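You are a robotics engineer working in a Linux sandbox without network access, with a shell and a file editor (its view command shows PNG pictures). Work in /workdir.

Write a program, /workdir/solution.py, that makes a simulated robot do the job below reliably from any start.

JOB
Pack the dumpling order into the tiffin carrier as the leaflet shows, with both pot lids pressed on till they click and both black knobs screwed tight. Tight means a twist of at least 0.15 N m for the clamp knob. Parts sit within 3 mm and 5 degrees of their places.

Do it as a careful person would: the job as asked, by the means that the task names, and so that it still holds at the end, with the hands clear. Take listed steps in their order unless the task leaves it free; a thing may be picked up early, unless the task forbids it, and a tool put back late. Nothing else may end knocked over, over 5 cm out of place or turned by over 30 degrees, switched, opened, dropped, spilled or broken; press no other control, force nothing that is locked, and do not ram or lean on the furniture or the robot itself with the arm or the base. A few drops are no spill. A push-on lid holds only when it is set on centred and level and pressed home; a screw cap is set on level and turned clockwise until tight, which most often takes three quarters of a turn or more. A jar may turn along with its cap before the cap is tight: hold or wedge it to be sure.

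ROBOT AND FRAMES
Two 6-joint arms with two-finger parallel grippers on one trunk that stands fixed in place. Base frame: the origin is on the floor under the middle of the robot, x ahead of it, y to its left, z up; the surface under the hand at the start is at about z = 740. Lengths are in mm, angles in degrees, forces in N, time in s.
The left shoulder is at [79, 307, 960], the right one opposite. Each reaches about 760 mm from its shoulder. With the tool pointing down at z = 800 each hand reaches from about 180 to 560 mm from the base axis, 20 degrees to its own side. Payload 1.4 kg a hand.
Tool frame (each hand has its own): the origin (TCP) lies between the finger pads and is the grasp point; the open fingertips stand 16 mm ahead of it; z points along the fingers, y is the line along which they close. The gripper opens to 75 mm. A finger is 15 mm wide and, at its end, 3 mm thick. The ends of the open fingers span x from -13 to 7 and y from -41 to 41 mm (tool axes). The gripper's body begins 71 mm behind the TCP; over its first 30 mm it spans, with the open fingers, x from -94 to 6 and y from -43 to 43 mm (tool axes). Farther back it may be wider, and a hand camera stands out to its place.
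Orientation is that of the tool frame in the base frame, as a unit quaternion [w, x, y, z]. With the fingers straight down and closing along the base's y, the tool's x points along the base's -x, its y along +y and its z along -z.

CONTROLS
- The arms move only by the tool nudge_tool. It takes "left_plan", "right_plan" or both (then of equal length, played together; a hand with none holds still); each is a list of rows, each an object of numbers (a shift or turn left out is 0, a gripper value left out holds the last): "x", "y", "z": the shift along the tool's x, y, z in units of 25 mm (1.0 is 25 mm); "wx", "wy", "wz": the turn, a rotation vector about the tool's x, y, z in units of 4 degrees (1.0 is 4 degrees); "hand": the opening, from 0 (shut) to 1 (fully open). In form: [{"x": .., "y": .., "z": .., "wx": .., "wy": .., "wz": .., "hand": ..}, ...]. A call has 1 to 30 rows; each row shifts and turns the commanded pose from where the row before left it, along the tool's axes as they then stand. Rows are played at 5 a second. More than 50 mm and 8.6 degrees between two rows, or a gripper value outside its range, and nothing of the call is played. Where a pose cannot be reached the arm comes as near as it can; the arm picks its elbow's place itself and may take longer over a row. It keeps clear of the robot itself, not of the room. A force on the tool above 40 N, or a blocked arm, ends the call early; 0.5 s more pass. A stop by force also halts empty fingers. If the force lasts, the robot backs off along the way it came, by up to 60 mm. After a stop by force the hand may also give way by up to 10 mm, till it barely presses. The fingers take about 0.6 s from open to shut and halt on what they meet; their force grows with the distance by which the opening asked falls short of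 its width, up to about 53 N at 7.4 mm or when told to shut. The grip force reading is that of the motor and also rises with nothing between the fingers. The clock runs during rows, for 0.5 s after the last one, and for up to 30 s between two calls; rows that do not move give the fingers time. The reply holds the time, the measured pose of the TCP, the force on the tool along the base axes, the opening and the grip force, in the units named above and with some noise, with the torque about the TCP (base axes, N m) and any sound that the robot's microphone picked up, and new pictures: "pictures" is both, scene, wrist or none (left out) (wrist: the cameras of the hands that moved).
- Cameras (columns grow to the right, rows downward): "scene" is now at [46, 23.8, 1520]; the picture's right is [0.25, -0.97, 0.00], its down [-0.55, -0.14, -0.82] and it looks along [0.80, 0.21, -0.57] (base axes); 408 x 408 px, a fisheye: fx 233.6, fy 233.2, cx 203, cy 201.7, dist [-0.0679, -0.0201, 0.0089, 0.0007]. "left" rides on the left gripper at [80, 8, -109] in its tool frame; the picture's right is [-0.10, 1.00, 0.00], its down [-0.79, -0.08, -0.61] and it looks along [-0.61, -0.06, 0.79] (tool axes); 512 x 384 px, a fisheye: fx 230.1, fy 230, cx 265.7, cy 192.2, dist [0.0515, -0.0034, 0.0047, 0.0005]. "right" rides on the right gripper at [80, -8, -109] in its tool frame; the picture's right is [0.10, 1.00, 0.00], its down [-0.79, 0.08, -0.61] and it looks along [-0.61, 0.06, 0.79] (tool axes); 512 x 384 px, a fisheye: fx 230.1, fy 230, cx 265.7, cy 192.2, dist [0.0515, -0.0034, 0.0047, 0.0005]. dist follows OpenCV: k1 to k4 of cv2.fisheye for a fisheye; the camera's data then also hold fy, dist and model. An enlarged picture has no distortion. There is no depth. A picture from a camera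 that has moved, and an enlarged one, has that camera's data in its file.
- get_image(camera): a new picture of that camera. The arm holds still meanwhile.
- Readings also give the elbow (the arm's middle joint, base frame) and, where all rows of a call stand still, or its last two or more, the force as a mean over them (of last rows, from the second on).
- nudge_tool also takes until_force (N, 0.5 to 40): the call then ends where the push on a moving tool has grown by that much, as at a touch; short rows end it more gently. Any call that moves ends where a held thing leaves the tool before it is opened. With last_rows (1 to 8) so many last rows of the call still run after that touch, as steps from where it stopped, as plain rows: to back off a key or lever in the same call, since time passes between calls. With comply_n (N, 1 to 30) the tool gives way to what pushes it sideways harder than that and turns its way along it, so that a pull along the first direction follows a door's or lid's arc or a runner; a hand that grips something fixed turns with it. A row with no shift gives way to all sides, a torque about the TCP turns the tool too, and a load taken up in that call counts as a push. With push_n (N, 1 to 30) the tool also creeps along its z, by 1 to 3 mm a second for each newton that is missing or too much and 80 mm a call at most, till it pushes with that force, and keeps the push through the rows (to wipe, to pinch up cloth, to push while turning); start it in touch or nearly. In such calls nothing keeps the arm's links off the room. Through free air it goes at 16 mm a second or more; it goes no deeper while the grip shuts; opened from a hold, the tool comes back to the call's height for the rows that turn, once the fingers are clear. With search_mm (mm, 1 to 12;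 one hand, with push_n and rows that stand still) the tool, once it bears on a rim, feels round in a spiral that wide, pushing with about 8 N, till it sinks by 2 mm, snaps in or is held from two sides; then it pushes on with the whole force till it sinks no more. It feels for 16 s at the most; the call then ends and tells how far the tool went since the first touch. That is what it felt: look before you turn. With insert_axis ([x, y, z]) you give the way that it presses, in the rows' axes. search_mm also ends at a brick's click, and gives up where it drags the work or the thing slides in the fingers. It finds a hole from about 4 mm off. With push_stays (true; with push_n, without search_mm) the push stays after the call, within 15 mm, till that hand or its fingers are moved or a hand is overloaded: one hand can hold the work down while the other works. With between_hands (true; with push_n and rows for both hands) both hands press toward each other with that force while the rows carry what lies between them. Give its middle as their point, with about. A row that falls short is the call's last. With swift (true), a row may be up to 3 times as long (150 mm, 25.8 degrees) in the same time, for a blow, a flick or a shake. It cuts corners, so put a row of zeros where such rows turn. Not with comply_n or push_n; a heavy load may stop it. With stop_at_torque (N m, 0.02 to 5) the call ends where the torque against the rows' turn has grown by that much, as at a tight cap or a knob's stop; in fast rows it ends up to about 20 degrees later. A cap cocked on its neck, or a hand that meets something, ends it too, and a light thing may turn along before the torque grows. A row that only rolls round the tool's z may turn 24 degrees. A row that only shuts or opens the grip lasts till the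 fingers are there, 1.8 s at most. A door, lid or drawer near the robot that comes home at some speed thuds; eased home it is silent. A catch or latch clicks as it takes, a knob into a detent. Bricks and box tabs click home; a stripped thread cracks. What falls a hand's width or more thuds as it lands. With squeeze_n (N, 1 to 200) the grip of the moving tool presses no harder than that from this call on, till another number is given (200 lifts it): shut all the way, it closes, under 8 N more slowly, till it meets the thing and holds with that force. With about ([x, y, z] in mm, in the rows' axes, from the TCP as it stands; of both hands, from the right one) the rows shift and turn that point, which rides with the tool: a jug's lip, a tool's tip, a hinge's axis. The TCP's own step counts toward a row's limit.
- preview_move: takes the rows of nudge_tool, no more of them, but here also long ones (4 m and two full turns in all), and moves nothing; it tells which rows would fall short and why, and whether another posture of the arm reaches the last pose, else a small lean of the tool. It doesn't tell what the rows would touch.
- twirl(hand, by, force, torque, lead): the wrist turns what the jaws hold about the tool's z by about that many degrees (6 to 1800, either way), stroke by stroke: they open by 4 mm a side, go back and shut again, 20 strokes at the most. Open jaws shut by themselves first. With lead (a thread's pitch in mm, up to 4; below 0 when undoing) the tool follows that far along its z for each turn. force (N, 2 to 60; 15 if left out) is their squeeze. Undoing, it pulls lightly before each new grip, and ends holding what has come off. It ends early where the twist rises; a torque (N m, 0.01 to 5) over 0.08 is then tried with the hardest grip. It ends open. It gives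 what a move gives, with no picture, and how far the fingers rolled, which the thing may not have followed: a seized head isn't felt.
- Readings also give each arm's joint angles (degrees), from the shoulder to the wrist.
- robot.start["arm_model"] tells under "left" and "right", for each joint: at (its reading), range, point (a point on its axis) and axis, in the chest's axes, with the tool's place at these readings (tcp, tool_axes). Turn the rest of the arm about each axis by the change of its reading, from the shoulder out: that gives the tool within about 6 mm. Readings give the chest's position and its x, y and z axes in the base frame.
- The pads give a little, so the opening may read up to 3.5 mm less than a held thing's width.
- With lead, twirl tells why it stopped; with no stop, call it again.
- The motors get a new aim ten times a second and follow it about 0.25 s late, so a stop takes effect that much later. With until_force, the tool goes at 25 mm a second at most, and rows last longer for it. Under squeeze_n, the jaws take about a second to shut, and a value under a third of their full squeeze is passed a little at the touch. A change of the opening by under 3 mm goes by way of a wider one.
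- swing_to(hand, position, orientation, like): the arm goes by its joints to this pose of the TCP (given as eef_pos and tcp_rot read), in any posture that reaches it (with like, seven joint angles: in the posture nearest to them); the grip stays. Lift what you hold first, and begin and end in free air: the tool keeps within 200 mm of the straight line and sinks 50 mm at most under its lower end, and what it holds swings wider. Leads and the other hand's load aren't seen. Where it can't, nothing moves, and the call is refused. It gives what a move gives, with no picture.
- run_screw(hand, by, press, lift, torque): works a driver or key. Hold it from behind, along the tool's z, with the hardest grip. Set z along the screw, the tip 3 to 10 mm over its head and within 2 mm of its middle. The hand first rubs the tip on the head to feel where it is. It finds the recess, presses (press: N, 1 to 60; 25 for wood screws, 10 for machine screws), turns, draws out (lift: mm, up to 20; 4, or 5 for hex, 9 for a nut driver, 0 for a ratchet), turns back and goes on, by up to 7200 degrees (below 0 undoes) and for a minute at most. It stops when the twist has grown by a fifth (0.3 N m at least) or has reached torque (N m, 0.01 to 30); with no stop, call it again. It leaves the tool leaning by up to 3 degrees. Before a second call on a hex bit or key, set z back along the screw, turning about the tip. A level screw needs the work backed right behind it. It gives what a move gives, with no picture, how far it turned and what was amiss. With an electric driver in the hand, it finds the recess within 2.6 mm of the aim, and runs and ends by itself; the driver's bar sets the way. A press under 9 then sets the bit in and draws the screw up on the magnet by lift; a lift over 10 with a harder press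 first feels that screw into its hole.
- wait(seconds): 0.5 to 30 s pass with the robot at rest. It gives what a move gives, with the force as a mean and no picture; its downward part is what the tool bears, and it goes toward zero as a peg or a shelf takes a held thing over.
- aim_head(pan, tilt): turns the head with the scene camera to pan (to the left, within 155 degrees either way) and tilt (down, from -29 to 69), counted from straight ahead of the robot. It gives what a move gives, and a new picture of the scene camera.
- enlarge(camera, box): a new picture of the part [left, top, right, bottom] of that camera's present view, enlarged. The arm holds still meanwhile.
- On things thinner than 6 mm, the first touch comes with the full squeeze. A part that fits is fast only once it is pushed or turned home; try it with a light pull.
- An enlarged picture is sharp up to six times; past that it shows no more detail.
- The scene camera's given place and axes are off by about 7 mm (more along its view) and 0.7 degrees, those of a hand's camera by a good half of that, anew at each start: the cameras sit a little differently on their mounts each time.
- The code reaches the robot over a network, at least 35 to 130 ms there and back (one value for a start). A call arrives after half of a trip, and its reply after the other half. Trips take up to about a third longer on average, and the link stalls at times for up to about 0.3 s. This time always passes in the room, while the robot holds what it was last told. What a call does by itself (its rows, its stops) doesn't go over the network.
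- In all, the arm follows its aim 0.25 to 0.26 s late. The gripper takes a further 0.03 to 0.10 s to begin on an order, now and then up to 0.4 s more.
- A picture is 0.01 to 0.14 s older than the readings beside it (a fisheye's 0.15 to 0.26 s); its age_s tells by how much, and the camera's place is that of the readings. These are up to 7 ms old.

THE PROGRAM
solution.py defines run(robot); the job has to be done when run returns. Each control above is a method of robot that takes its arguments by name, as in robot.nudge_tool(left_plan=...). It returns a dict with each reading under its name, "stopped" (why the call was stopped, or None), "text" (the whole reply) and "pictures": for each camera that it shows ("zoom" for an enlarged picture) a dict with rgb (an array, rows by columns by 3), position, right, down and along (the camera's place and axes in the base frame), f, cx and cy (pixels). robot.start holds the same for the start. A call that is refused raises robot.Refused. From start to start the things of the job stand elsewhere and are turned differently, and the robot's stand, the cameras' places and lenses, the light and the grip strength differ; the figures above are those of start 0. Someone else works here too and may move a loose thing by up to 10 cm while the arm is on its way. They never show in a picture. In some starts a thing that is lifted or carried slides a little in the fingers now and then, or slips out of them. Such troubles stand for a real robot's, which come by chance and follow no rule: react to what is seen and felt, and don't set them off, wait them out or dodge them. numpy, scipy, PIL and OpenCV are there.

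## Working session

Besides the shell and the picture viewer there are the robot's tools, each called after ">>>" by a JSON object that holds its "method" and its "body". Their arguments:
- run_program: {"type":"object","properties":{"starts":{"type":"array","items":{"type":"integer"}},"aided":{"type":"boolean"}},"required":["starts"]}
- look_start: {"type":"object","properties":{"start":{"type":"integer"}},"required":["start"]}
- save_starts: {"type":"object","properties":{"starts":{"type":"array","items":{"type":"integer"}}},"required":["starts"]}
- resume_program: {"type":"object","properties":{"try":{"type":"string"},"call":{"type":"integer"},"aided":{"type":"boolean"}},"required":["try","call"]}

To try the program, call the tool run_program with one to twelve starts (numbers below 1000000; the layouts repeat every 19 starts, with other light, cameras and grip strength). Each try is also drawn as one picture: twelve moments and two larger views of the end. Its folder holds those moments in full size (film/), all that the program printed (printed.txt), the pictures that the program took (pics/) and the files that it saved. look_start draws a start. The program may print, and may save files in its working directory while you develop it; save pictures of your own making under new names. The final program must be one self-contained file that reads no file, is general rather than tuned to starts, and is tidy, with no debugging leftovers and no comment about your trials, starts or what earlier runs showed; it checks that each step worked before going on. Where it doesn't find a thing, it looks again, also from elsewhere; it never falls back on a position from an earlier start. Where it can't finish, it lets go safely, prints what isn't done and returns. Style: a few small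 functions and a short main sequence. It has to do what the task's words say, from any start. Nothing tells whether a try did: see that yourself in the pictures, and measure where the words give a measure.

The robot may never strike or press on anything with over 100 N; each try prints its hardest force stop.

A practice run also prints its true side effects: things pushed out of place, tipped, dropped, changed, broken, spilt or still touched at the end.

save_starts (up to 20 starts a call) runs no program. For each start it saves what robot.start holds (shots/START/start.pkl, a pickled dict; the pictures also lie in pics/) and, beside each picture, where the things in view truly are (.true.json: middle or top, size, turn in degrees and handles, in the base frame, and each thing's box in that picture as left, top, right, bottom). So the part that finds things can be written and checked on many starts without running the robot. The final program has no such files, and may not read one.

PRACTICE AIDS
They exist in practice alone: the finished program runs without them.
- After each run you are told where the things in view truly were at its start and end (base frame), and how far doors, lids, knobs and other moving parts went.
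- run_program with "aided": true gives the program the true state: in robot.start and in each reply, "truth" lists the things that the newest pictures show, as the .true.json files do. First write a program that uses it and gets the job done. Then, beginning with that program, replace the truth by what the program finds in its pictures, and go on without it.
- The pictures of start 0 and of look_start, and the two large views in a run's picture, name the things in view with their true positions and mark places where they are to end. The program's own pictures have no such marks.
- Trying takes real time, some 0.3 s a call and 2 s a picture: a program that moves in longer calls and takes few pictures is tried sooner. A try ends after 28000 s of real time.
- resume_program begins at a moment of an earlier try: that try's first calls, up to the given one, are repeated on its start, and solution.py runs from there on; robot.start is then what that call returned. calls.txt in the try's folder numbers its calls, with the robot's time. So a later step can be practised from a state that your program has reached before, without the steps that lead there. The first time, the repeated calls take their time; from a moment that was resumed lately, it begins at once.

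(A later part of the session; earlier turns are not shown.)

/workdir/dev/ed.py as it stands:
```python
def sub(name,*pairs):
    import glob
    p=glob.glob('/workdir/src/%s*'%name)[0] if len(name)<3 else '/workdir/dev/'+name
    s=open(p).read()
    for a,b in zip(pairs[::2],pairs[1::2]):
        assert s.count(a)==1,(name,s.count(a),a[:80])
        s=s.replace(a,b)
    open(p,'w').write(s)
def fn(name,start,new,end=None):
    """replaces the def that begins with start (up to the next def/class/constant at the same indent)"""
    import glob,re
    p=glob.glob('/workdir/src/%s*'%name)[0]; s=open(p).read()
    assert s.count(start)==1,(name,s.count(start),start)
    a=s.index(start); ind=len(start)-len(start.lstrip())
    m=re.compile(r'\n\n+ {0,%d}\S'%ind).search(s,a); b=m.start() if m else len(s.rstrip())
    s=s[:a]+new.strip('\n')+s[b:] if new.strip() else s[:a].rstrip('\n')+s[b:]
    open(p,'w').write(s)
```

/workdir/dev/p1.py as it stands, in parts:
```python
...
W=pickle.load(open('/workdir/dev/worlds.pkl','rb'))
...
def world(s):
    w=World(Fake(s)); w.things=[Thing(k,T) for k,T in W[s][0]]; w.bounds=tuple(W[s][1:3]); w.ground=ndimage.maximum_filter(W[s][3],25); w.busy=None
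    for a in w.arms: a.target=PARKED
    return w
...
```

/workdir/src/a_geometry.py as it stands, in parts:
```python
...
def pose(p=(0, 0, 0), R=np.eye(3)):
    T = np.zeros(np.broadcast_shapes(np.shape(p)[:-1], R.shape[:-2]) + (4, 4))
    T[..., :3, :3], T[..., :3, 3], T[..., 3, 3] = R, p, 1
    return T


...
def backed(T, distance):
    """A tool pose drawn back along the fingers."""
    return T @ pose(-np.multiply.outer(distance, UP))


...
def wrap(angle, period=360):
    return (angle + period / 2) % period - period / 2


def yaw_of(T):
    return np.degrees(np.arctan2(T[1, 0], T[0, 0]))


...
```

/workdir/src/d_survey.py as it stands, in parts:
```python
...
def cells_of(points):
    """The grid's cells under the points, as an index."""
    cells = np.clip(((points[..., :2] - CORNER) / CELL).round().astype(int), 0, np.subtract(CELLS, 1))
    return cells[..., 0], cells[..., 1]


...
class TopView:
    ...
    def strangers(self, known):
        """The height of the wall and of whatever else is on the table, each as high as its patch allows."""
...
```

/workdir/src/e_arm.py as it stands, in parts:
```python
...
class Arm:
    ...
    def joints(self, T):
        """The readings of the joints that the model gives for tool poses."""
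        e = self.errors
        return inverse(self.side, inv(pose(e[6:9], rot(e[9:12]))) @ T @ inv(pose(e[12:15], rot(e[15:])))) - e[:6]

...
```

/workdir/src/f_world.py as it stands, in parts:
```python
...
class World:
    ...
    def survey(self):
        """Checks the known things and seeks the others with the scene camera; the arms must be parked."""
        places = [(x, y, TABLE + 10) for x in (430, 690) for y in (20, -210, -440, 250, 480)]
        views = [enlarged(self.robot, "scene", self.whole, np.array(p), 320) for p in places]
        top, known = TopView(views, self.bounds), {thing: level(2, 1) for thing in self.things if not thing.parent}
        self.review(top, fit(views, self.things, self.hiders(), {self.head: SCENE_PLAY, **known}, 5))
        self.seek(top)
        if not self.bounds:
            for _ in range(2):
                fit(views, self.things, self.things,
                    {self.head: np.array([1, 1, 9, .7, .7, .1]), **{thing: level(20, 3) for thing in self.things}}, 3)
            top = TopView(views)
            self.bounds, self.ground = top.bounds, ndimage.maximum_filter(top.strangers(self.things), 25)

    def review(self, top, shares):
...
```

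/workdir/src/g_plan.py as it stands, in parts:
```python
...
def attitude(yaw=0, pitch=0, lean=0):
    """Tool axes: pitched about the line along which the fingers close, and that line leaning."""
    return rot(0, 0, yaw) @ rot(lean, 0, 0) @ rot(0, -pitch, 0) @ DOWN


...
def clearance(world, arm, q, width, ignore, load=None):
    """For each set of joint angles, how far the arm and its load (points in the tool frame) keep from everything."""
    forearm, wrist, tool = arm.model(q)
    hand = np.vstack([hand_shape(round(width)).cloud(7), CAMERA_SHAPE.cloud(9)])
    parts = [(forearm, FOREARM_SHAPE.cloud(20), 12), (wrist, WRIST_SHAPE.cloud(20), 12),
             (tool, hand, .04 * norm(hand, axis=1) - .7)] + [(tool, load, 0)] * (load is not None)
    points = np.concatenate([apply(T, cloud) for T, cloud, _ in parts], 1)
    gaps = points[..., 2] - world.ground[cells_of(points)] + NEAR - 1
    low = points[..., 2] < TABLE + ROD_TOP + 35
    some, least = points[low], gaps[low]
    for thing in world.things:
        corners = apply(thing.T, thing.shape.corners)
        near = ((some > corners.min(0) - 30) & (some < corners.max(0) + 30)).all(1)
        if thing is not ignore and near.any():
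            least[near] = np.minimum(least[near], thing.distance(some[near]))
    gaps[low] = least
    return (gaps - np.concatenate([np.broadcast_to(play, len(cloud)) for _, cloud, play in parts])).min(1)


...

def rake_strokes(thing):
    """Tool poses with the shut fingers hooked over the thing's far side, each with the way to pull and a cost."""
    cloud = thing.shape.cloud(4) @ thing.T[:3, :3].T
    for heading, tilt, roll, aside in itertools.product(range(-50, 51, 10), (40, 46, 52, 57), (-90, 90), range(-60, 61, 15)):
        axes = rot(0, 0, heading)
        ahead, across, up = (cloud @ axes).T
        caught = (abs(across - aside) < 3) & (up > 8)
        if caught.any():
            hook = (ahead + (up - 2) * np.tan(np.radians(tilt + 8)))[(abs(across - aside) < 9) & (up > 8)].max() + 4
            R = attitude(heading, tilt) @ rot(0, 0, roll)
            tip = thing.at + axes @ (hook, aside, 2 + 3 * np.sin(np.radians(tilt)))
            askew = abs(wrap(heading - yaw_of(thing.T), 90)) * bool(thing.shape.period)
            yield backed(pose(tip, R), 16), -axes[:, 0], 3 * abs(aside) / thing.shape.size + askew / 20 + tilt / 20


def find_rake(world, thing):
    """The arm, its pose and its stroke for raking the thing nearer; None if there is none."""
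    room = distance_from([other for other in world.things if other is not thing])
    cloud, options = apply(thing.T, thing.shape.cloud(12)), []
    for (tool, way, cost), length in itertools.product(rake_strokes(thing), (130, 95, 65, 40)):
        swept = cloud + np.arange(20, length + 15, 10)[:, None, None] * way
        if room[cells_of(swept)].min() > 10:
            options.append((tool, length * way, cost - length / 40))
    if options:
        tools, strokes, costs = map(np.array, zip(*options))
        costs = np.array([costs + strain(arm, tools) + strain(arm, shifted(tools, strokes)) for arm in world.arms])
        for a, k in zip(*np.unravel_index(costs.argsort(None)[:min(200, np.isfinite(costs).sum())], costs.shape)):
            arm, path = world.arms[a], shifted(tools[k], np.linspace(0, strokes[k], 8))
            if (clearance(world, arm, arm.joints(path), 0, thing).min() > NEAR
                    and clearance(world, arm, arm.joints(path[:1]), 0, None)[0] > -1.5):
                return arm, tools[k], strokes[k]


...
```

```bash
cd /workdir/dev; export OMP_NUM_THREADS=1 OPENBLAS_NUM_THREADS=1; python3 - <<'E'
from ed import *
sub('f','''            self.bounds, self.ground = top.bounds, ndimage.maximum_filter(top.strangers(self.things), 25)
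''','''            self.bounds, heights = top.bounds, top.strangers(self.things)
            self.ground = ndimage.maximum_filter(heights, 25)
            self.leeway = CELL * ndimage.distance_transform_edt(heights == TABLE) - 6
''')
sub('g','''    gaps = points[..., 2] - world.ground[cells_of(points)] + NEAR - 1
''','''    cells, z = cells_of(points), points[..., 2] + NEAR - 1
    gaps = np.maximum(z - world.ground[cells], np.minimum(z - TABLE, world.leeway[cells]))
''')
fn('g','def rake_strokes(','''def rake_strokes(thing):
    """Tool poses with the shut fingers hooked over the thing's far side, each with the way to pull and a cost.

    A short hook comes down on the far edge; a full one clears it.
    """
    cloud = thing.shape.cloud(4) @ thing.T[:3, :3].T
    for heading, aside in itertools.product(range(-50, 51, 10), range(-60, 61, 15)):
        axes = rot(0, 0, heading)
        ahead, across, up = (cloud @ axes).T
        askew = abs(wrap(heading - yaw_of(thing.T), 90)) * bool(thing.shape.period)
        for tilt, roll, short in itertools.product((40, 46, 52, 57), (-90, 90), (0, .8)):
            if ((abs(across - aside) < 3) & (up > 8)).any():
                beyond = ahead + (1 - short) * (up - 2) * np.tan(np.radians(tilt + 8))
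                tip = thing.at + axes @ (beyond[(abs(across - aside) < 9) & (up > 8)].max() + 4, aside, 4.5)
                yield (backed(pose(tip, attitude(heading, tilt) @ rot(0, 0, roll)), 16), -axes[:, 0],
                       3 * abs(aside) / thing.shape.size + askew / 20 + tilt / 20 + short)
''')
sub('g','''            if (clearance(world, arm, arm.joints(path), 0, thing).min() > NEAR
                    and clearance(world, arm, arm.joints(path[:1]), 0, None)[0] > -1.5):
''','''            if clearance(world, arm, arm.joints(path), 0, thing).min() > NEAR:
''')
sub('p1.py','w.busy=None\n','w.busy=None; w.leeway=CELL*ndimage.distance_transform_edt(W[s][3]==TABLE)-6\n')
E
time python3 p1.py 5 12 18 0 6 13
```

```text
s12 par:l0.0(t0) ->[376.5 408 180] pot:r0.0(t0) ->[424.5 -168 120] pot:l0.0(t0) ->[460.5 156 -165] kno:r0.0(t0) ->[460.5 -132 45] kno:r0.0(t0) ->[448.5 -360 45] 
    blu:l1.3(t32) par:l0.0(t0) par:l0.2(t10) par:l0.0(t0) yel:r0.4(t10) par:r0.6(t10) par:l0.2(t10) par:l3.2(t45) red:l0.0(t0) dis:r0.0(t0) pot:r0.0(t0) pot:l0.0(t0) lid:r0.0(t0) lid:r0.0(t0) cov:r3.7(t38) han:l1.1(t35) kno:r0.0(t0) kno:r1.3(t20) screw l screw r screw l 0 16s
s5 par:l0.0(t0) ->[389 180 180] par:l0.6(t20) ->[365 456 90] pot:r0.0(t0) ->[401 -348 30] kno:l0.0(t0) ->[425 228 -60] kno:r0.0(t0) ->[521 -372 -45] 
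    blu:l0.6(t14) par:l0.0(t0) par:l0.2(t10) par:l0.0(t0) yel:r0.4(t10) par:l0.0(t0) par:l0.6(t20) par:l2.3(t38) red:l0.0(t0) dis:r0.0(t0) pot:r0.0(t0) **near pot:r3.3(t49) ->[485 108 75] pot:l0.0(t0) lid:r0.0(t0) lid:r0.0(t0) cov:r2.8(t30) han:l0.5(t32) kno:r0.0(t0) kno:l0.0(t0) screw l screw r screw l 0 26s
s18 par:l0.0(t0) ->[496 228 0] pot:r2.5(t38) ->[484 -276 -15] pot:r0.0(t0) ->[496 -348 -90] kno:l0.0(t0) ->[532 348 30] kno:r0.1(t0) ->[448 -144 90] 
    blu:l1.8(t31) par:l0.2(t10) par:l0.2(t10) par:l0.2(t10) yel:r1.0(t22) par:l0.2(t10) par:l0.2(t10) par:l2.3(t38) red:l0.0(t0) dis:r1.3(t20) pot:r0.0(t0) pot:r2.0(t30) lid:r0.0(t0) lid:r2.0(t30) **near **rake cover [758.8 -149.8 93.8] r t52 room 11 off [-1.3 -20.1 4.5] stroke [-130.0 -0.0 -0.0] cov:r4.2(t30) han:l2.0(t50) kno:r0.7(t10) kno:l0.0(t0) screw l screw r screw l 0 11s
s0 par:l0.0(t0) ->[463.5 180 0] par:r0.0(t0) ->[451.5 -384 0] pot:r0.0(t0) ->[487.5 -240 135] kno:r1.3(t20) ->[511.5 -432 0] kno:r0.0(t0) ->[511.5 -168 -45] 
    **near red:l0.4(t10) ->[535.5 24 90] **near blu:l4.5(t48) ->[595.5 228 105] blu:l0.4(t10) par:l0.0(t0) par:l0.0(t0) par:l0.0(t0) yel:r0.4(t10) par:r0.2(t10) par:l0.6(t20) **near par:l4.3(t45) ->[511.5 180 0] par:l0.2(t10) red:l2.2(t20) dis:r0.0(t0) pot:r0.0(t0) pot:r1.3(t20) lid:r0.0(t0) lid:r1.3(t20) cov:r5.1(t45) han:r1.5(t56) kno:r0.0(t0) kno:r2.0(t30) screw l screw r screw l 0 35s
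s6 par:r1.4(t30) ->[485 -192 0] pot:r0.0(t0) ->[461 -336 150] pot:r0.0(t0) ->[533 -240 -135] kno:l0.1(t0) ->[545 180 180] kno:r0.0(t0) ->[473 -480 -105] 
    **near blu:l4.1(t39) ->[581 36 90] blu:l0.6(t14) par:r0.2(t10) par:l0.2(t10) par:l0.2(t10) yel:r0.6(t14) par:l0.6(t20) par:l0.6(t20) par:l0.7(t20) red:l0.6(t14) dis:r0.0(t0) pot:r0.0(t0) pot:r1.3(t20) lid:r0.0(t0) lid:r1.3(t20) **near **rake cover [724.4 -240.4 89.6] r t40 room 13 off [0.2 -28.9 4.5] stroke [-130.0 -0.0 -0.0] cov:r2.0(t20) han:l3.6(t73) kno:r0.0(t0) kno:l0.7(t10) screw l screw r screw l 0 37s
s13 par:l0.6(t20) ->[455 456 90] pot:r0.8(t10) ->[527 -192 180] lid:r0.0(t0) ->[467 -384 -45] kno:r0.0(t0) ->[467 -168 -15] kno:r0.0(t0) ->[527 -252 105] 
    blu:l1.8(t31) par:l0.2(t10) par:l0.2(t10) par:l0.2(t10) yel:r0.6(t14) par:l0.2(t10) par:l0.6(t20) par:l2.3(t38) red:l0.4(t10) dis:r0.7(t10) pot:r0.0(t0) pot:r1.3(t20) lid:r0.0(t0) lid:r1.3(t20) **near **rake cover [738.5 -252.7 90.3] r t46 room 15 off [-0.2 -32.1 4.5] stroke [-130.0 -0.0 -0.0] cov:r2.8(t30) han:l2.3(t55) kno:r0.0(t0) kno:r2.0(t30) screw l screw r screw l 0 12s
real	1m14.283s
user	2m12.940s
sys	0m2.815s
```

```bash
cd /workdir; ls; wc -l src/* dev/*.py; cat solution.py; cat dev/xp.py; cat dev/load.py
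```

```text
dev
pics
runs
shots
solution.py
src
src_bak1
src_bak2
src_bak3
start0
    76 src/a_geometry.py
   251 src/b_shapes.py
   159 src/c_vision.py
   152 src/d_survey.py
   226 src/e_arm.py
   141 src/f_world.py
   284 src/g_plan.py
   334 src/h_moves.py
   156 src/i_main.py
    15 dev/b1.py
    64 dev/ba.py
    63 dev/ba2.py
    82 dev/base.py
    18 dev/c1.py
    22 dev/c2.py
     0 dev/cmp.py
    14 dev/d1.py
    17 dev/ed.py
    60 dev/exp.py
    57 dev/fing.py
    14 dev/g1.py
    11 dev/h1.py
    10 dev/js.py
    19 dev/kin0.py
    24 dev/load.py
    18 dev/maps.py
    32 dev/p1.py
    21 dev/q1.py
     6 dev/q2.py
     4 dev/q3.py
    15 dev/r1.py
    33 dev/rec.py
    14 dev/rect.py
    11 dev/t1.py
    17 dev/t10.py
    27 dev/t2.py
    38 dev/t3.py
    10 dev/t4.py
    28 dev/t5.py
    13 dev/t6.py
    21 dev/t7.py
     9 dev/t8.py
     8 dev/t9.py
    25 dev/v1.py
    22 dev/view.py
    73 dev/xp.py
  2714 total
import os; os.environ['OMP_NUM_THREADS']='1'; os.environ['OPENBLAS_NUM_THREADS']='1'
import sys; sys.path.insert(0,'/workdir/dev')
import load,traceback
exec(compile(open('/workdir/dev/exp.py').read(),'/workdir/dev/exp.py','exec'),load.__dict__)
def run(robot):
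    try: load.experiment(robot)
    except Exception:
        t=traceback.format_exc(); load.print(t) if hasattr(load,'print') else 0; print('CRASH',t[-300:])
def tool(x,y,z,heading=0,tilt=0,roll=0):
    return pose((x,y,z),rot(0,0,heading)@rot(0,-tilt,0)@rot(0,0,roll)@DOWN)
fmt=lambda v:'['+' '.join('%.1f'%x for x in v)+']'
def dump(w,a,name):
    vs=[({**{k:x for k,x in v.picture.items() if k!='rgb'},'png':cv2.imencode('.png',v.picture['rgb'])[1]},v.camera.T,v.camera is w.head) for v in w.views if hasattr(v,'picture')]
    pickle.dump(dict(views=vs,things=[(t.kind,t.T,t is a.held,t.parent.kind if t.parent else None) for t in w.things],arms=[([p.T for p in b.parts],b.width,b is a) for b in w.arms]),open('%04d_%s.look'%(w.robot.n,name),'wb'))
def undump(f):
    d=pickle.load(open(f,'rb')); parts=[]; things=[]
    for Ts,width,me in d['arms']:
        ps=[Thing('part',T) for T in Ts]
        for p,sh in zip(ps,(FOREARM_SHAPE,WRIST_SHAPE,hand_shape(round(width)))): p.shape,p.margin=sh,1.5
        parts+=ps
        if me: hand,wd=ps[2],width
    for k,T,held,par in d['things']:
        t=Thing(k,T,hand if held else None); t.held,t.par=held,par; things.append(t)
        if held and k=='parcel': t.shape=parcel_shape(wd+.5)
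    views=[View({**p,'rgb':cv2.imdecode(p['png'],1)},Thing('camera',T,None if sc else hand)) for p,T,sc in d['views']]
    return views,things,things+parts,hand
def hook():
    v0=View.__init__
    def vi(s,p,c): v0(s,p,c); s.picture=p
    View.__init__=vi
    import inspect,traceback
    g=globals(); look0,arrive0,survey0=World.look,Arm.arrive,World.survey
    def look(w,a,free={},close=(),reach=6.):
        h=a.hand.T; old={t:t.local for t in list(free)+([a.pads] if a.held else [])}; sh=look0(w,a,free,close,reach)
        name='_'.join(f.function for f in inspect.stack(0)[2:0:-1])
        print('[%d] %s %.2f'%(w.robot.n,name,agreement(sh)),a.side[0],fmt(gap(h,a.hand.T)),*[f'| {t.kind} {sh[a.held if t is a.pads else t][0]:.2f} {fmt(gap(np.eye(4) if t is a.pads else T,t.local))}' for t,T in old.items()],
              *['LOW %s %.2f/%d'%(t.kind,*v) for t,v in sh.items() if v[0]<.25 and v[1]>25],flush=True); shot(w,name); dump(w,a,name); return sh
    def arrive(a,G,tol,spots=((0,0,0),),tries=6):
        n=a.robot.n; arrive0(a,G,tol,spots,tries); print('    arrive %d miss %.1f'%(a.robot.n-n,a.miss(G,spots)),fmt(gap(G,a.hand.T)) if a.miss(G,spots)>tol else '')
    def survey(w):
        old={t:t.at for t in w.things}; survey0(w)
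        print('[%d] survey'%w.robot.n,len(w.things),w.missing(),*(['new %s %s'%(t.kind,fmt([*t.at,yaw_of(t.T)])) for t in w.things if t not in old] if old else []),*['gone %s %s'%(t.kind,fmt(p)) for t,p in old.items() if t not in w.things],flush=True)
    fu0=World.follow_up
    def fu(w,t,v): p=t.at; fu0(w,t,v); print('   follow_up',t.kind,fmt(p),'->',fmt(t.at))
    World.look,Arm.arrive,World.survey,World.follow_up=look,arrive,survey,fu
    log=open('log.txt','w'); import builtins
    def pr(*a,**k):
        builtins.print(*a,file=log,flush=True)
        if str(a[0]).startswith(('Setback','Not done','t=','!')): builtins.print(*a)
    g['print']=pr
    def wrapf(name,before=None,after=None):
        f=g[name]
        def h(*a,**k):
            if before: before(*a,**k)
            r=f(*a,**k)
            if after: after(*a,**k)
            return r
        g[name]=h
    def bp(w,step): print('== step',LEAFLET.index(step),step.kind,step.x,flush=True); checkpoint(w,'s%d_%d'%(LEAFLET.index(step),w.robot.n))
    wrapf('pack',bp)
    wrapf('fetch_frame',lambda w:checkpoint(w,'fetch_%d'%w.robot.n))
    wrapf('draw_frame',lambda w,f,p:(print('== draw',fmt([*f.at,yaw_of(f.T)]),'->',fmt(p[-1][:2,3])),checkpoint(w,'draw_%d'%w.robot.n)),lambda w,f,p:print('   frame',fmt([*f.at,yaw_of(f.T)])))
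    ih=g['is_home']
    def ih2(w,a,t): r=ih(w,a,t); print('-- home',t.kind,r); return r
    g['is_home']=ih2
    wrapf('take_stock',lambda w:checkpoint(w,'stock_%d'%w.robot.n))
    wrapf('pick_up',lambda w,a,t,gr:print('-- pick',t.kind,fmt([*t.at,yaw_of(t.T)]),a.side,'cost %.1f tilt %.0f'%(gr.cost,180-tilt_of(t.T@gr.pick)),fmt(gr.hold[:3,3]),flush=True),lambda w,a,t,gr:print('   width',a.width))
    def al(w,a,holder,seat): t=a.held; g['_last']=t
    wrapf('set_down',al,lambda w,a,holder,seat:print('-- lies',_last.kind,fmt([*_last.local[:3,3],yaw_of(_last.local)]),'world',fmt([*_last.at,yaw_of(_last.T)]),flush=True))
def final(w):
    print('t=%.0f calls %d'%(w.robot.t,w.robot.n)); checkpoint(w,'end')
    for t in w.things:
        if t.parent or t.kind=='frame': print('  ',t.kind,fmt([*t.at,yaw_of(t.T)]),fmt([*t.local[:3,3],yaw_of(t.local)]))
ALL=np.array([5,5,5,5,5,5.])
def truth(r,*names):
    for t in r.get('truth') or []:
        if any(n in t['name'] for n in names): print('      T',t['name'],t['centre'],'size',t['size'],'yaw',t['yaw'],'tilt',t.get('tilt'),t.get('foot_top_z'))
def tsnap(w,a,*names): truth(w.robot.get_image(camera=a.side),*names)
def state(a,tag,holder=None):
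    r=a.reply; t=a.held
    print('   ',tag,'[%d]'%a.robot.n,'hand',fmt(a.hand.at),'F',r[a.side+'_wrist_force'],'M',r[a.side+'_torque'],'w',a.width,*([fmt((inv(holder.T)@t.T)[:3,3]),'tilt %.1f'%tilt_of(t.T)] if t and holder else []))
import glob,sys,pickle,time,json
sys.path.insert(0,'/workdir/dev')
for f in sorted(glob.glob('/workdir/src/*.py')): exec(compile(open(f).read(),f,'exec'))
from view import *
np.set_printoptions(precision=2,suppress=True,linewidth=170)
def overlay(view,things,others,scale=2,gain=130):
    im=cv2.resize(np.clip(view.rgb*gain,0,255).astype(np.uint8),None,fx=scale,fy=scale,interpolation=cv2.INTER_CUBIC)
    for t in things:
        p,n,l=view.edges(t,others)
        if len(p)==0: continue
        W=apply(t.T,p); off,cl,sc=view.match(W,n@t.T[:3,:3].T,l,1.5)
        for uv,o,c,s in zip(view.pixels(W),off,cl,sc):
            ok=c>.5 and abs(o)<2*np.hypot(.35/s,.2)+.2
            cv2.circle(im,tuple((((uv+.5)*scale-.5)*16).astype(int)),14,(0,255,255) if ok else (255,0,255),-1,cv2.LINE_AA,4)
    return im
def from_truth(truth):
    out=[]
    for t in truth:
        n=t['name']; c=t['centre']
        k={'carrier frame':'frame','steamed leaf parcel':'parcel','sauce tin':'red tin','sauce pot':'pot','chilli dish':'dish','tin cover':'cover','carrying handle':'handle','sauce pot lid':'lid','parcel tin':'blue tin' if c[1]>100 else 'yellow tin'}.get(n,n)
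        out.append(Thing(k,flat(c[0],c[1],t['foot_top_z'][0],t['yaw'])))
    return out
exec(compile(open('/workdir/dev/rec.py').read(),'rec.py','exec'))
exec(compile(open('/workdir/dev/xp.py').read(),'xp.py','exec'))
```

```bash
cd /workdir; cat src/a_geometry.py src/b_shapes.py
```

```text
"""Packs the dumpling order into the tiffin carrier, in the leaflet's order."""
import collections
import contextlib
import functools
import itertools

import cv2
import numpy as np
from numpy.linalg import inv, norm
from scipy import ndimage
from scipy.linalg import block_diag
from scipy.spatial import ConvexHull
from scipy.spatial.transform import Rotation

# ---------------------------------------------------------------- geometry (mm, degrees)

TABLE = 740.0
UP = np.array([0.0, 0.0, 1.0])
DOWN = np.diag([-1.0, 1.0, -1.0])       # tool axes with the fingers straight down


def rot(*vector):
    """The turn by a rotation vector: three numbers, or an array of any number of vectors."""
    v = np.array(vector if len(vector) == 3 else vector[0], float)
    return Rotation.from_rotvec(v.reshape(-1, 3), degrees=True).as_matrix().reshape(v.shape + (3,))


def rotvec(R):
    return Rotation.from_matrix(R[:3, :3]).as_rotvec(degrees=True)


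def pose(p=(0, 0, 0), R=np.eye(3)):
    T = np.zeros(np.broadcast_shapes(np.shape(p)[:-1], R.shape[:-2]) + (4, 4))
    T[..., :3, :3], T[..., :3, 3], T[..., 3, 3] = R, p, 1
    return T


def flat(x, y, z, yaw=0.0):
    return pose((x, y, z), rot(0, 0, yaw))


def apply(T, points):
    return np.asarray(points) @ T[..., :3, :3].swapaxes(-1, -2) + (T[..., None, :3, 3] if T.ndim > 2 else T[:3, 3])


def shifted(T, shift, turn=(0, 0, 0)):
    """T shifted along, and turned on the spot about, the base axes."""
    return pose(T[..., :3, 3] + shift, rot(turn) @ T[..., :3, :3])


def backed(T, distance):
    """A tool pose drawn back along the fingers."""
    return T @ pose(-np.multiply.outer(distance, UP))


def gap(A, B):
    """The shift and turn (base axes) that take pose A to pose B."""
    return np.r_[B[:3, 3] - A[:3, 3], rotvec(B[:3, :3] @ A[:3, :3].T)]


def unit(v):
    return v / (norm(v, axis=-1, keepdims=True) + 1e-12)


def wrap(angle, period=360):
    return (angle + period / 2) % period - period / 2


def yaw_of(T):
    return np.degrees(np.arctan2(T[1, 0], T[0, 0]))


def tilt_of(T):
    return np.degrees(np.arccos(np.clip(T[..., 2, 2], -1, 1)))


# ---------------------------------------------------------------- the shapes of the parts

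# How an edge shows: its inner side has a hue (centre, half width, least saturation) or a brightness.
HUES = {"red": (0, 13, .35), "sauce": (20, 11, .4), "wood": (25, 10, .35), "yellow": (47, 11, .35),
        "leaf": (82, 22, .3), "green": (134, 20, .3), "blue": (207, 14, .3), "navy": (224, 14, .4),
        "cream": (42, 22, .1)}
LOOKS = list(HUES) + ["light", "dark", "any"]


def outline(length, width, radius, z, x=0.0, steps=9):
    """Points round a level rectangle with rounded corners, anticlockwise."""
    points = []
    for k, (sx, sy) in enumerate([(1, 1), (-1, 1), (-1, -1), (1, -1)]):
        a = np.radians(90 * k + np.linspace(0, 90, steps))
        points.append(np.c_[x + sx * (length / 2 - radius) + radius * np.cos(a),
                            sy * (width / 2 - radius) + radius * np.sin(a), np.full(steps, z)])
    return np.vstack(points)


def circle(diameter, z, x=0.0):
    a = np.radians(np.arange(0, 360, 10))
    return np.c_[x + diameter / 2 * np.cos(a), diameter / 2 * np.sin(a), np.full(len(a), z)]


def turned(*profile, x=0.0):
    return np.vstack([circle(diameter, z, x) for diameter, z in profile])


def box(xs, ys, zs):
    return np.array(list(itertools.product(xs, ys, zs)), float)


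class Shape:
    """Convex blocks (for hiding and clearance) and sampled edges (for matching with pictures)."""

    def __init__(self, period=180):
        self.period = period            # turn after which it looks the same; 0 for a round thing
        self.blocks, self.corners = [], np.zeros((0, 3))
        self.edges = np.zeros((0, 15))  # point, tangent, two normals, tube radius, is a ring, look

    def _edge(self, a, b, n1, n2, radius, ring, look):
        count = max(1, round(norm(b - a) / 2.5))
        rest = np.r_[unit(b - a), n1, n2, radius, ring, LOOKS.index(look)]
        return [np.r_[a + (b - a) * (k + .5) / count, rest] for k in range(count)]

    def block(self, points):
        planes = np.unique(ConvexHull(points).equations.round(4), axis=0)
        middle = (points.min(0) + points.max(0)) / 2
        self.blocks.append((points, planes, middle, norm(points - middle, axis=1).max()))
        self.corners = np.vstack([self.corners, points])
        self.size = norm(self.corners, axis=1).max()
        self.big = self.size > 50
        return self

    @functools.lru_cache(None)
    def cloud(self, spacing):
        """Points all over the blocks' faces."""
        points = []
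        for block, *_ in self.blocks:
            for corners in block[ConvexHull(block).simplices]:
                n = int(norm(corners - np.roll(corners, 1, 0), axis=1).max() / spacing) + 1
                points.append(np.array([(i, j, n - i - j) for i in range(n + 1) for j in range(n + 1 - i)]) @ corners / n)
        points = np.vstack([self.corners] + points)
        return points[np.unique((points / spacing).round(), axis=0, return_index=True)[1]]

    def contour(self, points, look, where=lambda point: True):
        """The silhouette of the points' convex hull, from wherever it is seen."""
        hull, rows = ConvexHull(points), []
        for face, neighbours in enumerate(hull.neighbors):
            for k, other in enumerate(neighbours):
                n1, n2 = hull.equations[face, :3], hull.equations[other, :3]
                if other > face and n1 @ n2 < .9999:
                    rows += self._edge(*points[np.delete(hull.simplices[face], k)], n1, n2, 0, 0, look)
        self.edges = np.vstack([self.edges] + [row for row in rows if where(row)])
        return self

    def body(self, points, look):
        return self.block(points).contour(points, look)

    def ring(self, points, look, side=1, radius=0.0):
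        """A level loop seen from above; what has the look lies inside it (side 1) or outside (-1)."""
        rows = []
        for a, b in zip(points, np.roll(points, -1, 0)):
            rows += self._edge(a, b, UP, side * np.cross(unit(b - a), UP), radius, 1, look)
        self.edges = np.vstack([self.edges] + rows)
        return self


ROD, ROD_TOP = 96.0, 151.0              # from the middle to a rod or an eye; a rod's height
PLATE, TIN_HEIGHT, TIN_FLOOR, EYE_TOP, RIDGE, STRAP = 7.0, 36.0, 4.0, 27.6, 14.0, 3.0
LID_SEAT, THREAD_TOP, KNOB_SEAT = 20.0, 138.5, 132.0     # a lid over its tin's foot; a knob loose and tight
BAYS, RINGS = (-49.5, 49.5, 0.0), (-55.0, 55.0)


def with_eyes(shape, diameter, low, high):
    for x in (-ROD, ROD):
        shape.block(turned((diameter, low), (diameter, high), x=x)[::3]).ring(circle(6.8, high, x), "light", -1)
        shape.contour(turned((diameter, max(low, high - 2.5)), (diameter, high), x=x), "light",
                      where=lambda p: abs(p[0]) > 91)
    return shape


def tin_shape(colour):
    shape = Shape().block(box((-80, 80), (-37, 37), (0, TIN_FLOOR)))
    outer, inner = outline(170, 84, 16, 0, steps=3), outline(165, 79, 13.5, 0, steps=3)
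    for k in range(len(outer)):
        foot = np.vstack([outer[[k - 1, k]], inner[[k - 1, k]]])
        shape.block(np.vstack([foot, foot + TIN_HEIGHT * UP]))
    shape.contour(np.vstack([outline(167.3, 81.1, 15, z) for z in (0, 34.6)]), colour, where=lambda p: p[2] < 30)
    rim = outline(167.7, 81.6, 14.8, 34.6)
    shape.ring(rim, colour, 1, -1.4).ring(rim, "dark", 1, 1.4)
    return with_eyes(shape, 18.6, EYE_TOP - 3, EYE_TOP)


def frame_shape():
    shape = Shape().block(np.vstack([outline(212, 80.5, 31, z, steps=4) for z in (0, PLATE)]))
    shape.ring(outline(212, 80.5, 31, 4), "light")
    for x in (-ROD, ROD):
        rod = turned((5.8, PLATE), (5.8, ROD_TOP - 2.5), (4, ROD_TOP - .3), x=x)
        shape.block(rod[::3]).contour(rod, "any")
    return shape


def cover_shape():
    shape = Shape().block(np.vstack([outline(170, 84, 16, z, steps=3) for z in (0, 2.5)]))
    shape.block(box((-75, 75), (-11.5, 11.5), (2.5, RIDGE))).ring(outline(166.3, 80.4, 14.6, 2.7), "light")
    shape.contour(np.vstack([outline(170.5, 85, 16.5, z) for z in (.5, 3)]), "dark")
    return with_eyes(shape, 18.3, 0, 2.5)


def handle_shape():
    shape = Shape().block(box((-88, 88), (-9.3, 9.3), (0, STRAP))).block(box((-51, 51), (-2.5, 2.5), (STRAP, 37)))
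    shape.contour(box((-86, 86), (-9.3, 9.3), (2.5, STRAP)), "light", where=lambda p: abs(p[0]) < 85)
    shape.body(turned((14.4, -34), (14.4, 34))[:, ::-1] + (0, 0, 34.7), "wood")
    return with_eyes(shape, 20.7, 0, STRAP)


def parcel_shape(width=27.7):
    """A parcel, squeezed to this width."""
    layers = [(64, 22, 3, 0), (67.4, 27, 3, 4), (67, 27.7, 3, 8), (62, 26.5, 3, 12), (51, 20.6, 3, 14.5)]
    coarse, fine = (np.vstack([outline(*layer, steps=steps) for layer in layers]) * (1, width / 27.7, 1) for steps in (2, 3))
    string = outline(3.4, 16, 0, 16, steps=1)
    return Shape().block(coarse).contour(fine, "leaf").ring(string, "light")


def round_shape(look, *profile, sunk=0.0):
    """A turned part; sunk lowers its block's top below a ring that is seen there."""
    points = turned(*profile)
    shape = Shape(0).contour(points, look)
    return shape.block(np.minimum(points, (99, 99, profile[-1][1] - sunk))[::3])


SHAPES = {
    "frame": frame_shape(), "blue tin": tin_shape("blue"), "yellow tin": tin_shape("yellow"),
    "red tin": tin_shape("red"), "cover": cover_shape(), "handle": handle_shape(), "parcel": parcel_shape(),
    "pot": round_shape("any", (33.3, 0), (38.2, 9), (38.2, 22), sunk=1).ring(circle(33.8, 21.6), "sauce"),
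    "dish": round_shape("navy", (25.5, 0), (35, 10), (35, 20), sunk=2.5).ring(circle(30.2, 18.2), "red"),
    "lid": round_shape("green", (44.7, 0), (45, 9), (44, 10)),
    "knob": round_shape("dark", (18.7, 0), (25.7, 6), (25.7, 14)),
}


@functools.lru_cache(None)
def hand_shape(width):
    """The gripper in its tool frame, opened to this width."""
    shape = Shape().block(box((-94, 6), (-43, 43), (-101, -71))).block(box((-76, -12), (-32, 32), (-195, -101)))
    tip, knee, root = box((-7, 7), (0, 3), [16]), box((-22, 8), (0, 7), [-12]), box((-70, 8), (0, 26), [-71])
    for side, piece in itertools.product((-1, 1), (np.vstack([tip, knee]), np.vstack([knee, root]))):
        shape.block((piece + (0, width / 2, 0)) * (1, side, 1))
    return shape


CAMERA_SHAPE = Shape().block(box((62, 98), (-25, 25), (-130, -94)))
FOREARM_SHAPE, WRIST_SHAPE = (Shape().block(box(xs, (-32, 32), zs))
                              for xs, zs in (((-30, 275), (20, 92)), ((-30, 104), (-35, 45))))


def fingertips_shape(width):
    """The outline of the two fingertips as their camera sees it."""
    tip = np.vstack([box((-2.7, 7.9), (-1, 1.6), [11.6]), box((-20.6, 8), [-.7], [-8]), box((-8, 8), [5.1], [-8])])
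    shape = Shape().block(box((-40, 40), (-40, 40), (0, 1)))
    for side in (-1, 1):
        shape.contour((tip + (0, width / 2, 0)) * (1, side, 1), "dark", where=lambda p: p[2] > -7)
    return shape


class Thing:
    """A part, hand or camera, with its pose relative to what carries it (None: the room)."""
    margin = 0.7                        # how far round it edges count as hidden

    def __init__(self, kind, T, parent=None):
        self.kind, self.shape, self.parent, self.local = kind, SHAPES.get(kind), None, T
        self.attach(parent)

    @property
    def T(self):
        return self.parent.T @ self.local if self.parent else self.local

    @T.setter
    def T(self, T):
        T = inv(self.parent.T) @ T if self.parent else T
        self.local = pose(T[:3, 3], rot(rotvec(T)))

    @property
    def at(self):
        return self.T[:3, 3]

    def attach(self, parent):
        T = self.T
        self.parent = parent
        self.T = T

    @contextlib.contextmanager
    def supposed(self, T):
        """Has it at T for the time being."""
        local, self.T = self.local, T
        try:
            yield
        finally:
            self.local = local

    def rides_on(self, other):
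        return self is other or bool(self.parent and self.parent.rides_on(other))

    def may_hide(self, other, eye):
        sights = np.array([self.at, other.at]) - eye
        ranges = norm(sights, axis=1)
        sizes = np.array([self.shape.size, other.shape.size]) / ranges
        return sizes.max() >= 1 or np.arccos(min(sights[0] @ sights[1] / ranges.prod(), 1)) < np.arcsin(sizes).sum()

    def hides(self, points, eye, margin=-0.8):
        """Which of the points it hides from the eye."""
        back = inv(self.T)
        points, eye = apply(back, points), apply(back, eye)
        rays, hidden = eye - points, np.zeros(len(points), bool)
        for _, planes, middle, radius in self.shape.blocks:
            t = np.clip(((middle - points) * rays).sum(1) / (rays * rays).sum(1), 0, 1)
            near = np.flatnonzero(norm(points + t[:, None] * rays - middle, axis=1) < radius + margin + 1)
            if len(near):
                out = points[near] @ planes[:, :3].T + planes[:, 3] - margin
                rate = rays[near] @ planes[:, :3].T + 1e-12
                enter = np.where(rate < 0, -out / rate, 0).max(1)
                hidden[near] |= enter < np.where(rate > 0, -out / rate, 1).min(1)
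        return hidden

    def distance(self, points):
        """About how far each point lies outside it."""
        points = apply(inv(self.T), points)
        return np.min([(points @ planes[:, :3].T + planes[:, 3]).max(1) for _, planes, _, _ in self.shape.blocks], 0)
```

```bash
cd /workdir; cat src/c_vision.py
```

```text
# ---------------------------------------------------------------- matching shapes with pictures

SWELL = 0.3     # how much bigger or smaller than its shape a thing may look, all round


def camera_pose(picture):
    return pose(picture["position"], Rotation.from_matrix(
        np.c_[picture["right"], picture["down"], picture["along"]]).as_matrix())


def has_hue(hsv, look):
    """0 to 1: how well colours agree with a hue of HUES."""
    centre, width, saturation = HUES[look]
    return np.clip(1.5 - abs(wrap(hsv[..., 0] - centre)) / width, 0, 1) * np.clip(
        (hsv[..., 1] / saturation - .7) / .6, 0, 1)


class View:
    """A picture, white-balanced and scaled to its grey, and the camera that took it."""

    def __init__(self, picture, camera):
        self.camera, self.dist = camera, picture.get("dist")
        self.f = np.array([picture["f"], picture.get("fy", picture["f"])])
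        self.centre = np.array([picture["cx"], picture["cy"]])
        rgb = cv2.GaussianBlur(picture["rgb"].astype(np.float32), (0, 0), .7)
        some = rgb[::4, ::4].reshape(-1, 3)
        greys = some[(np.ptp(some, axis=1) < .2 * some.max(1)) & (some.max(1) > 70)]
        self.grey = np.float32(np.median(greys, 0) if len(greys) > 200 else 120)
        self.rgb = rgb / self.grey
        self.size = np.array(rgb.shape[1::-1])

    def pixels(self, points):
        x, y, z = np.moveaxis(apply(inv(self.camera.T), points), -1, 0)
        scale = 1 / np.maximum(z, 1e-3)
        if self.dist is not None:
            r = np.hypot(x, y) + 1e-9
            t = np.arctan2(r, z)
            scale = t * np.polyval([*self.dist[::-1], 1], t * t) / r
        return np.stack([x * scale, y * scale], -1) * self.f + self.centre

    def shows(self, points, border=4):
        uv = self.pixels(points)
        ahead = unit(apply(inv(self.camera.T), points))[..., 2] > .5
        return ahead & (uv > border).all(-1) & (uv < self.size - border).all(-1)

    def colours(self, uv):
        uv = uv.astype(np.float32)
        return cv2.remap(self.rgb, uv[..., 0], uv[..., 1], cv2.INTER_LINEAR, borderMode=cv2.BORDER_REPLICATE)

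    def edges(self, thing, others):
        """The thing's visible edge samples: points and outward normals (in its own frame), and looks."""
        e, eye = thing.shape.edges, apply(inv(thing.T), self.camera.at)
        sight = unit(eye - e[:, :3])
        facing1, facing2 = (sight * e[:, 6:9]).sum(1), (sight * e[:, 9:12]).sum(1)
        keep = np.where(e[:, 13] > 0, facing1 > .15, facing1 * facing2 < 0)
        e, sight = e[keep], sight[keep]
        normals = unit(np.cross(e[:, 3:6], sight))
        normals *= np.sign((normals * (e[:, 9:12] + e[:, 6:9] * (1 - e[:, 13:14]))).sum(1))[:, None]
        points = e[:, :3] + e[:, 12:13] * normals
        world = apply(thing.T, points)
        keep = self.shows(world)
        for other in others:
            if keep.any() and other.may_hide(thing, self.camera.at):
                keep[keep] = ~other.hides(world[keep], self.camera.at, -1.2 if other is thing else other.margin)
        return points[keep], normals[keep], e[keep, 14].astype(int)

    def match(self, points, normals, looks, reach):
        """Seeks each edge within reach (mm) along its normal: its offset in mm, its clarity, and px per mm."""
        uv = self.pixels(points)
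        along = np.cross(normals, unit(points - self.camera.at))
        tangent, step = unit(self.pixels(points + along) - uv), self.pixels(points + normals) - uv
        across = tangent[:, ::-1] * (1, -1)
        scale = (step * across).sum(1)
        across, scale = across * np.sign(scale)[:, None], abs(scale)
        reach = np.clip(reach * scale, 1.5, 60)
        half = int(reach.max()) + 4
        offsets = np.arange(-half, half + 1.0)
        line = uv[:, None] + offsets[None, :, None] * across[:, None]
        rgb = sum(self.colours(line + k * tangent[:, None]) for k in (-1.2, 0, 1.2)) / 3
        fall = (rgb[:, 1:-3] - rgb[:, 3:-1]) / (.25 + 1.25 * rgb[:, 2:-2].max(-1, keepdims=True))
        score, hsv = norm(fall, axis=-1) / 1.73, cv2.cvtColor(rgb, cv2.COLOR_RGB2HSV)
        for index in np.unique(looks):
            rows, look = looks == index, LOOKS[index]
            if look in HUES:
                hue = has_hue(hsv[rows], look)
                score[rows] *= 2 * np.clip(hue[:, :-4] - hue[:, 4:], 0, .5)
            elif look != "any":
                brighter = hsv[rows, 1:-3, 2] > hsv[rows, 3:-1, 2]
                score[rows] *= brighter == (look == "light")
        offsets = offsets[2:-2]
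        peaks = (score[:, 1:-1] >= score[:, :-2]) & (score[:, 1:-1] > score[:, 2:])
        near = np.exp(-(offsets[1:-1] / reach[:, None]) ** 2) * (abs(offsets[1:-1]) <= reach[:, None])
        rated = np.sqrt(np.minimum(score[:, 1:-1], .25)) * peaks * near
        rows, best = np.arange(len(uv)), rated.argmax(1) + 1
        a, b, c = score[rows, best - 1], score[rows, best], score[rows, best + 1]
        offset = offsets[best] + np.clip((a - c) / np.minimum(2 * (a - 2 * b + c), -1e-9), -.5, .5)
        return offset / scale, np.clip(b / .03 - .7, 0, 1) * (rated.max(1) > 0), scale


def compare(edges, nodes, reach):
    """A row for each edge sample: its offset, clarity and noise, and how each node's motion would move it."""
    rows = {}
    for view, thing, points, normals, looks in edges:
        points, normals = apply(thing.T, points), normals @ thing.T[:3, :3].T
        offset, clarity, scale = view.match(points, normals, looks, reach)
        slopes = np.zeros((len(points), len(nodes), 6))
        for k, node in enumerate(nodes):
            if sign := thing.rides_on(node) - view.camera.rides_on(node):
                axes = sign * node.T[:3, :3]
                slopes[:, k] = np.c_[normals @ axes, np.radians(np.cross(points - node.at, normals)) @ axes]
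        rows.setdefault(thing, []).append(
            np.c_[offset, clarity, np.hypot(.35 / scale, .2), slopes.reshape(len(points), -1)])
    return {thing: np.vstack(parts) for thing, parts in rows.items()}


def fit(views, things, others, free, reach=6.0):
    """Moves the free things, hands and cameras till the things' edges agree with the views.

    free maps each to how far it may be off along and about its own x, y and z. others may hide edges.
    Returns for each thing the share of its visible edges that were found, and their number.
    """
    nodes = list(free)
    prior = np.concatenate([1 / np.maximum(free[node], 1e-3) ** 2 for node in nodes] or [[]])
    moved, drift = np.zeros(len(prior)), np.inf
    for _ in range(14):
        if drift > 2:
            edges = [(view, thing, *view.edges(thing, others)) for view in views for thing in things
                     if view.shows(apply(thing.T, thing.shape.corners[::7]), -30).any()]
            edges, drift = [entry for entry in edges if len(entry[2]) > 2], 0
        rows = compare(edges, nodes, reach)
        if not rows or not nodes:
            break
        table = np.vstack(list(rows.values()))
        offset, clarity, noise = table[:, :3].T
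        J = np.c_[table[:, 3:], block_diag(*(np.ones((len(r), 1)) for r in rows.values()))]
        stiffness = np.diag(np.r_[prior, [SWELL ** -2] * len(rows)])
        pull, step = np.r_[prior * moved, [0] * len(rows)], np.zeros(J.shape[1])
        for spread in reach * np.array([.7, .5, .35, .25, .2]):
            weight = .2 * clarity / noise ** 2 / (1 + ((offset - J @ step) / np.hypot(noise, spread)) ** 2) ** 2
            step = np.linalg.solve(J.T * weight @ J + stiffness, J.T @ (weight * offset) - pull)
        step = step[:len(prior)]
        for node, (shift, turn) in zip(nodes, step.reshape(-1, 2, 3)):
            node.local = node.local @ pose(shift, rot(turn))
        travel = np.percentile(abs(table[:, 3:] @ step), 95)
        moved, drift = moved + step, drift + travel
        if travel < .15 * reach:
            if reach <= 1.2:
                break
            reach = max(reach * .45, 1.2)
    found = {thing: (r[:, 1] * (abs(r[:, 0]) < 2 * r[:, 2] + .2)) for thing, r in rows.items()}
    return {thing: (found[thing].mean(), len(found[thing])) if thing in found else (0, 0) for thing in things}


def agreement(shares):
    """The share of all edges that were found; each thing counts by the root of its number of edges."""
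    share, seen = np.array(list(shares.values()) or [(0, 0)]).T
    return share @ np.sqrt(seen) / max(np.sqrt(seen).sum(), 1)
```

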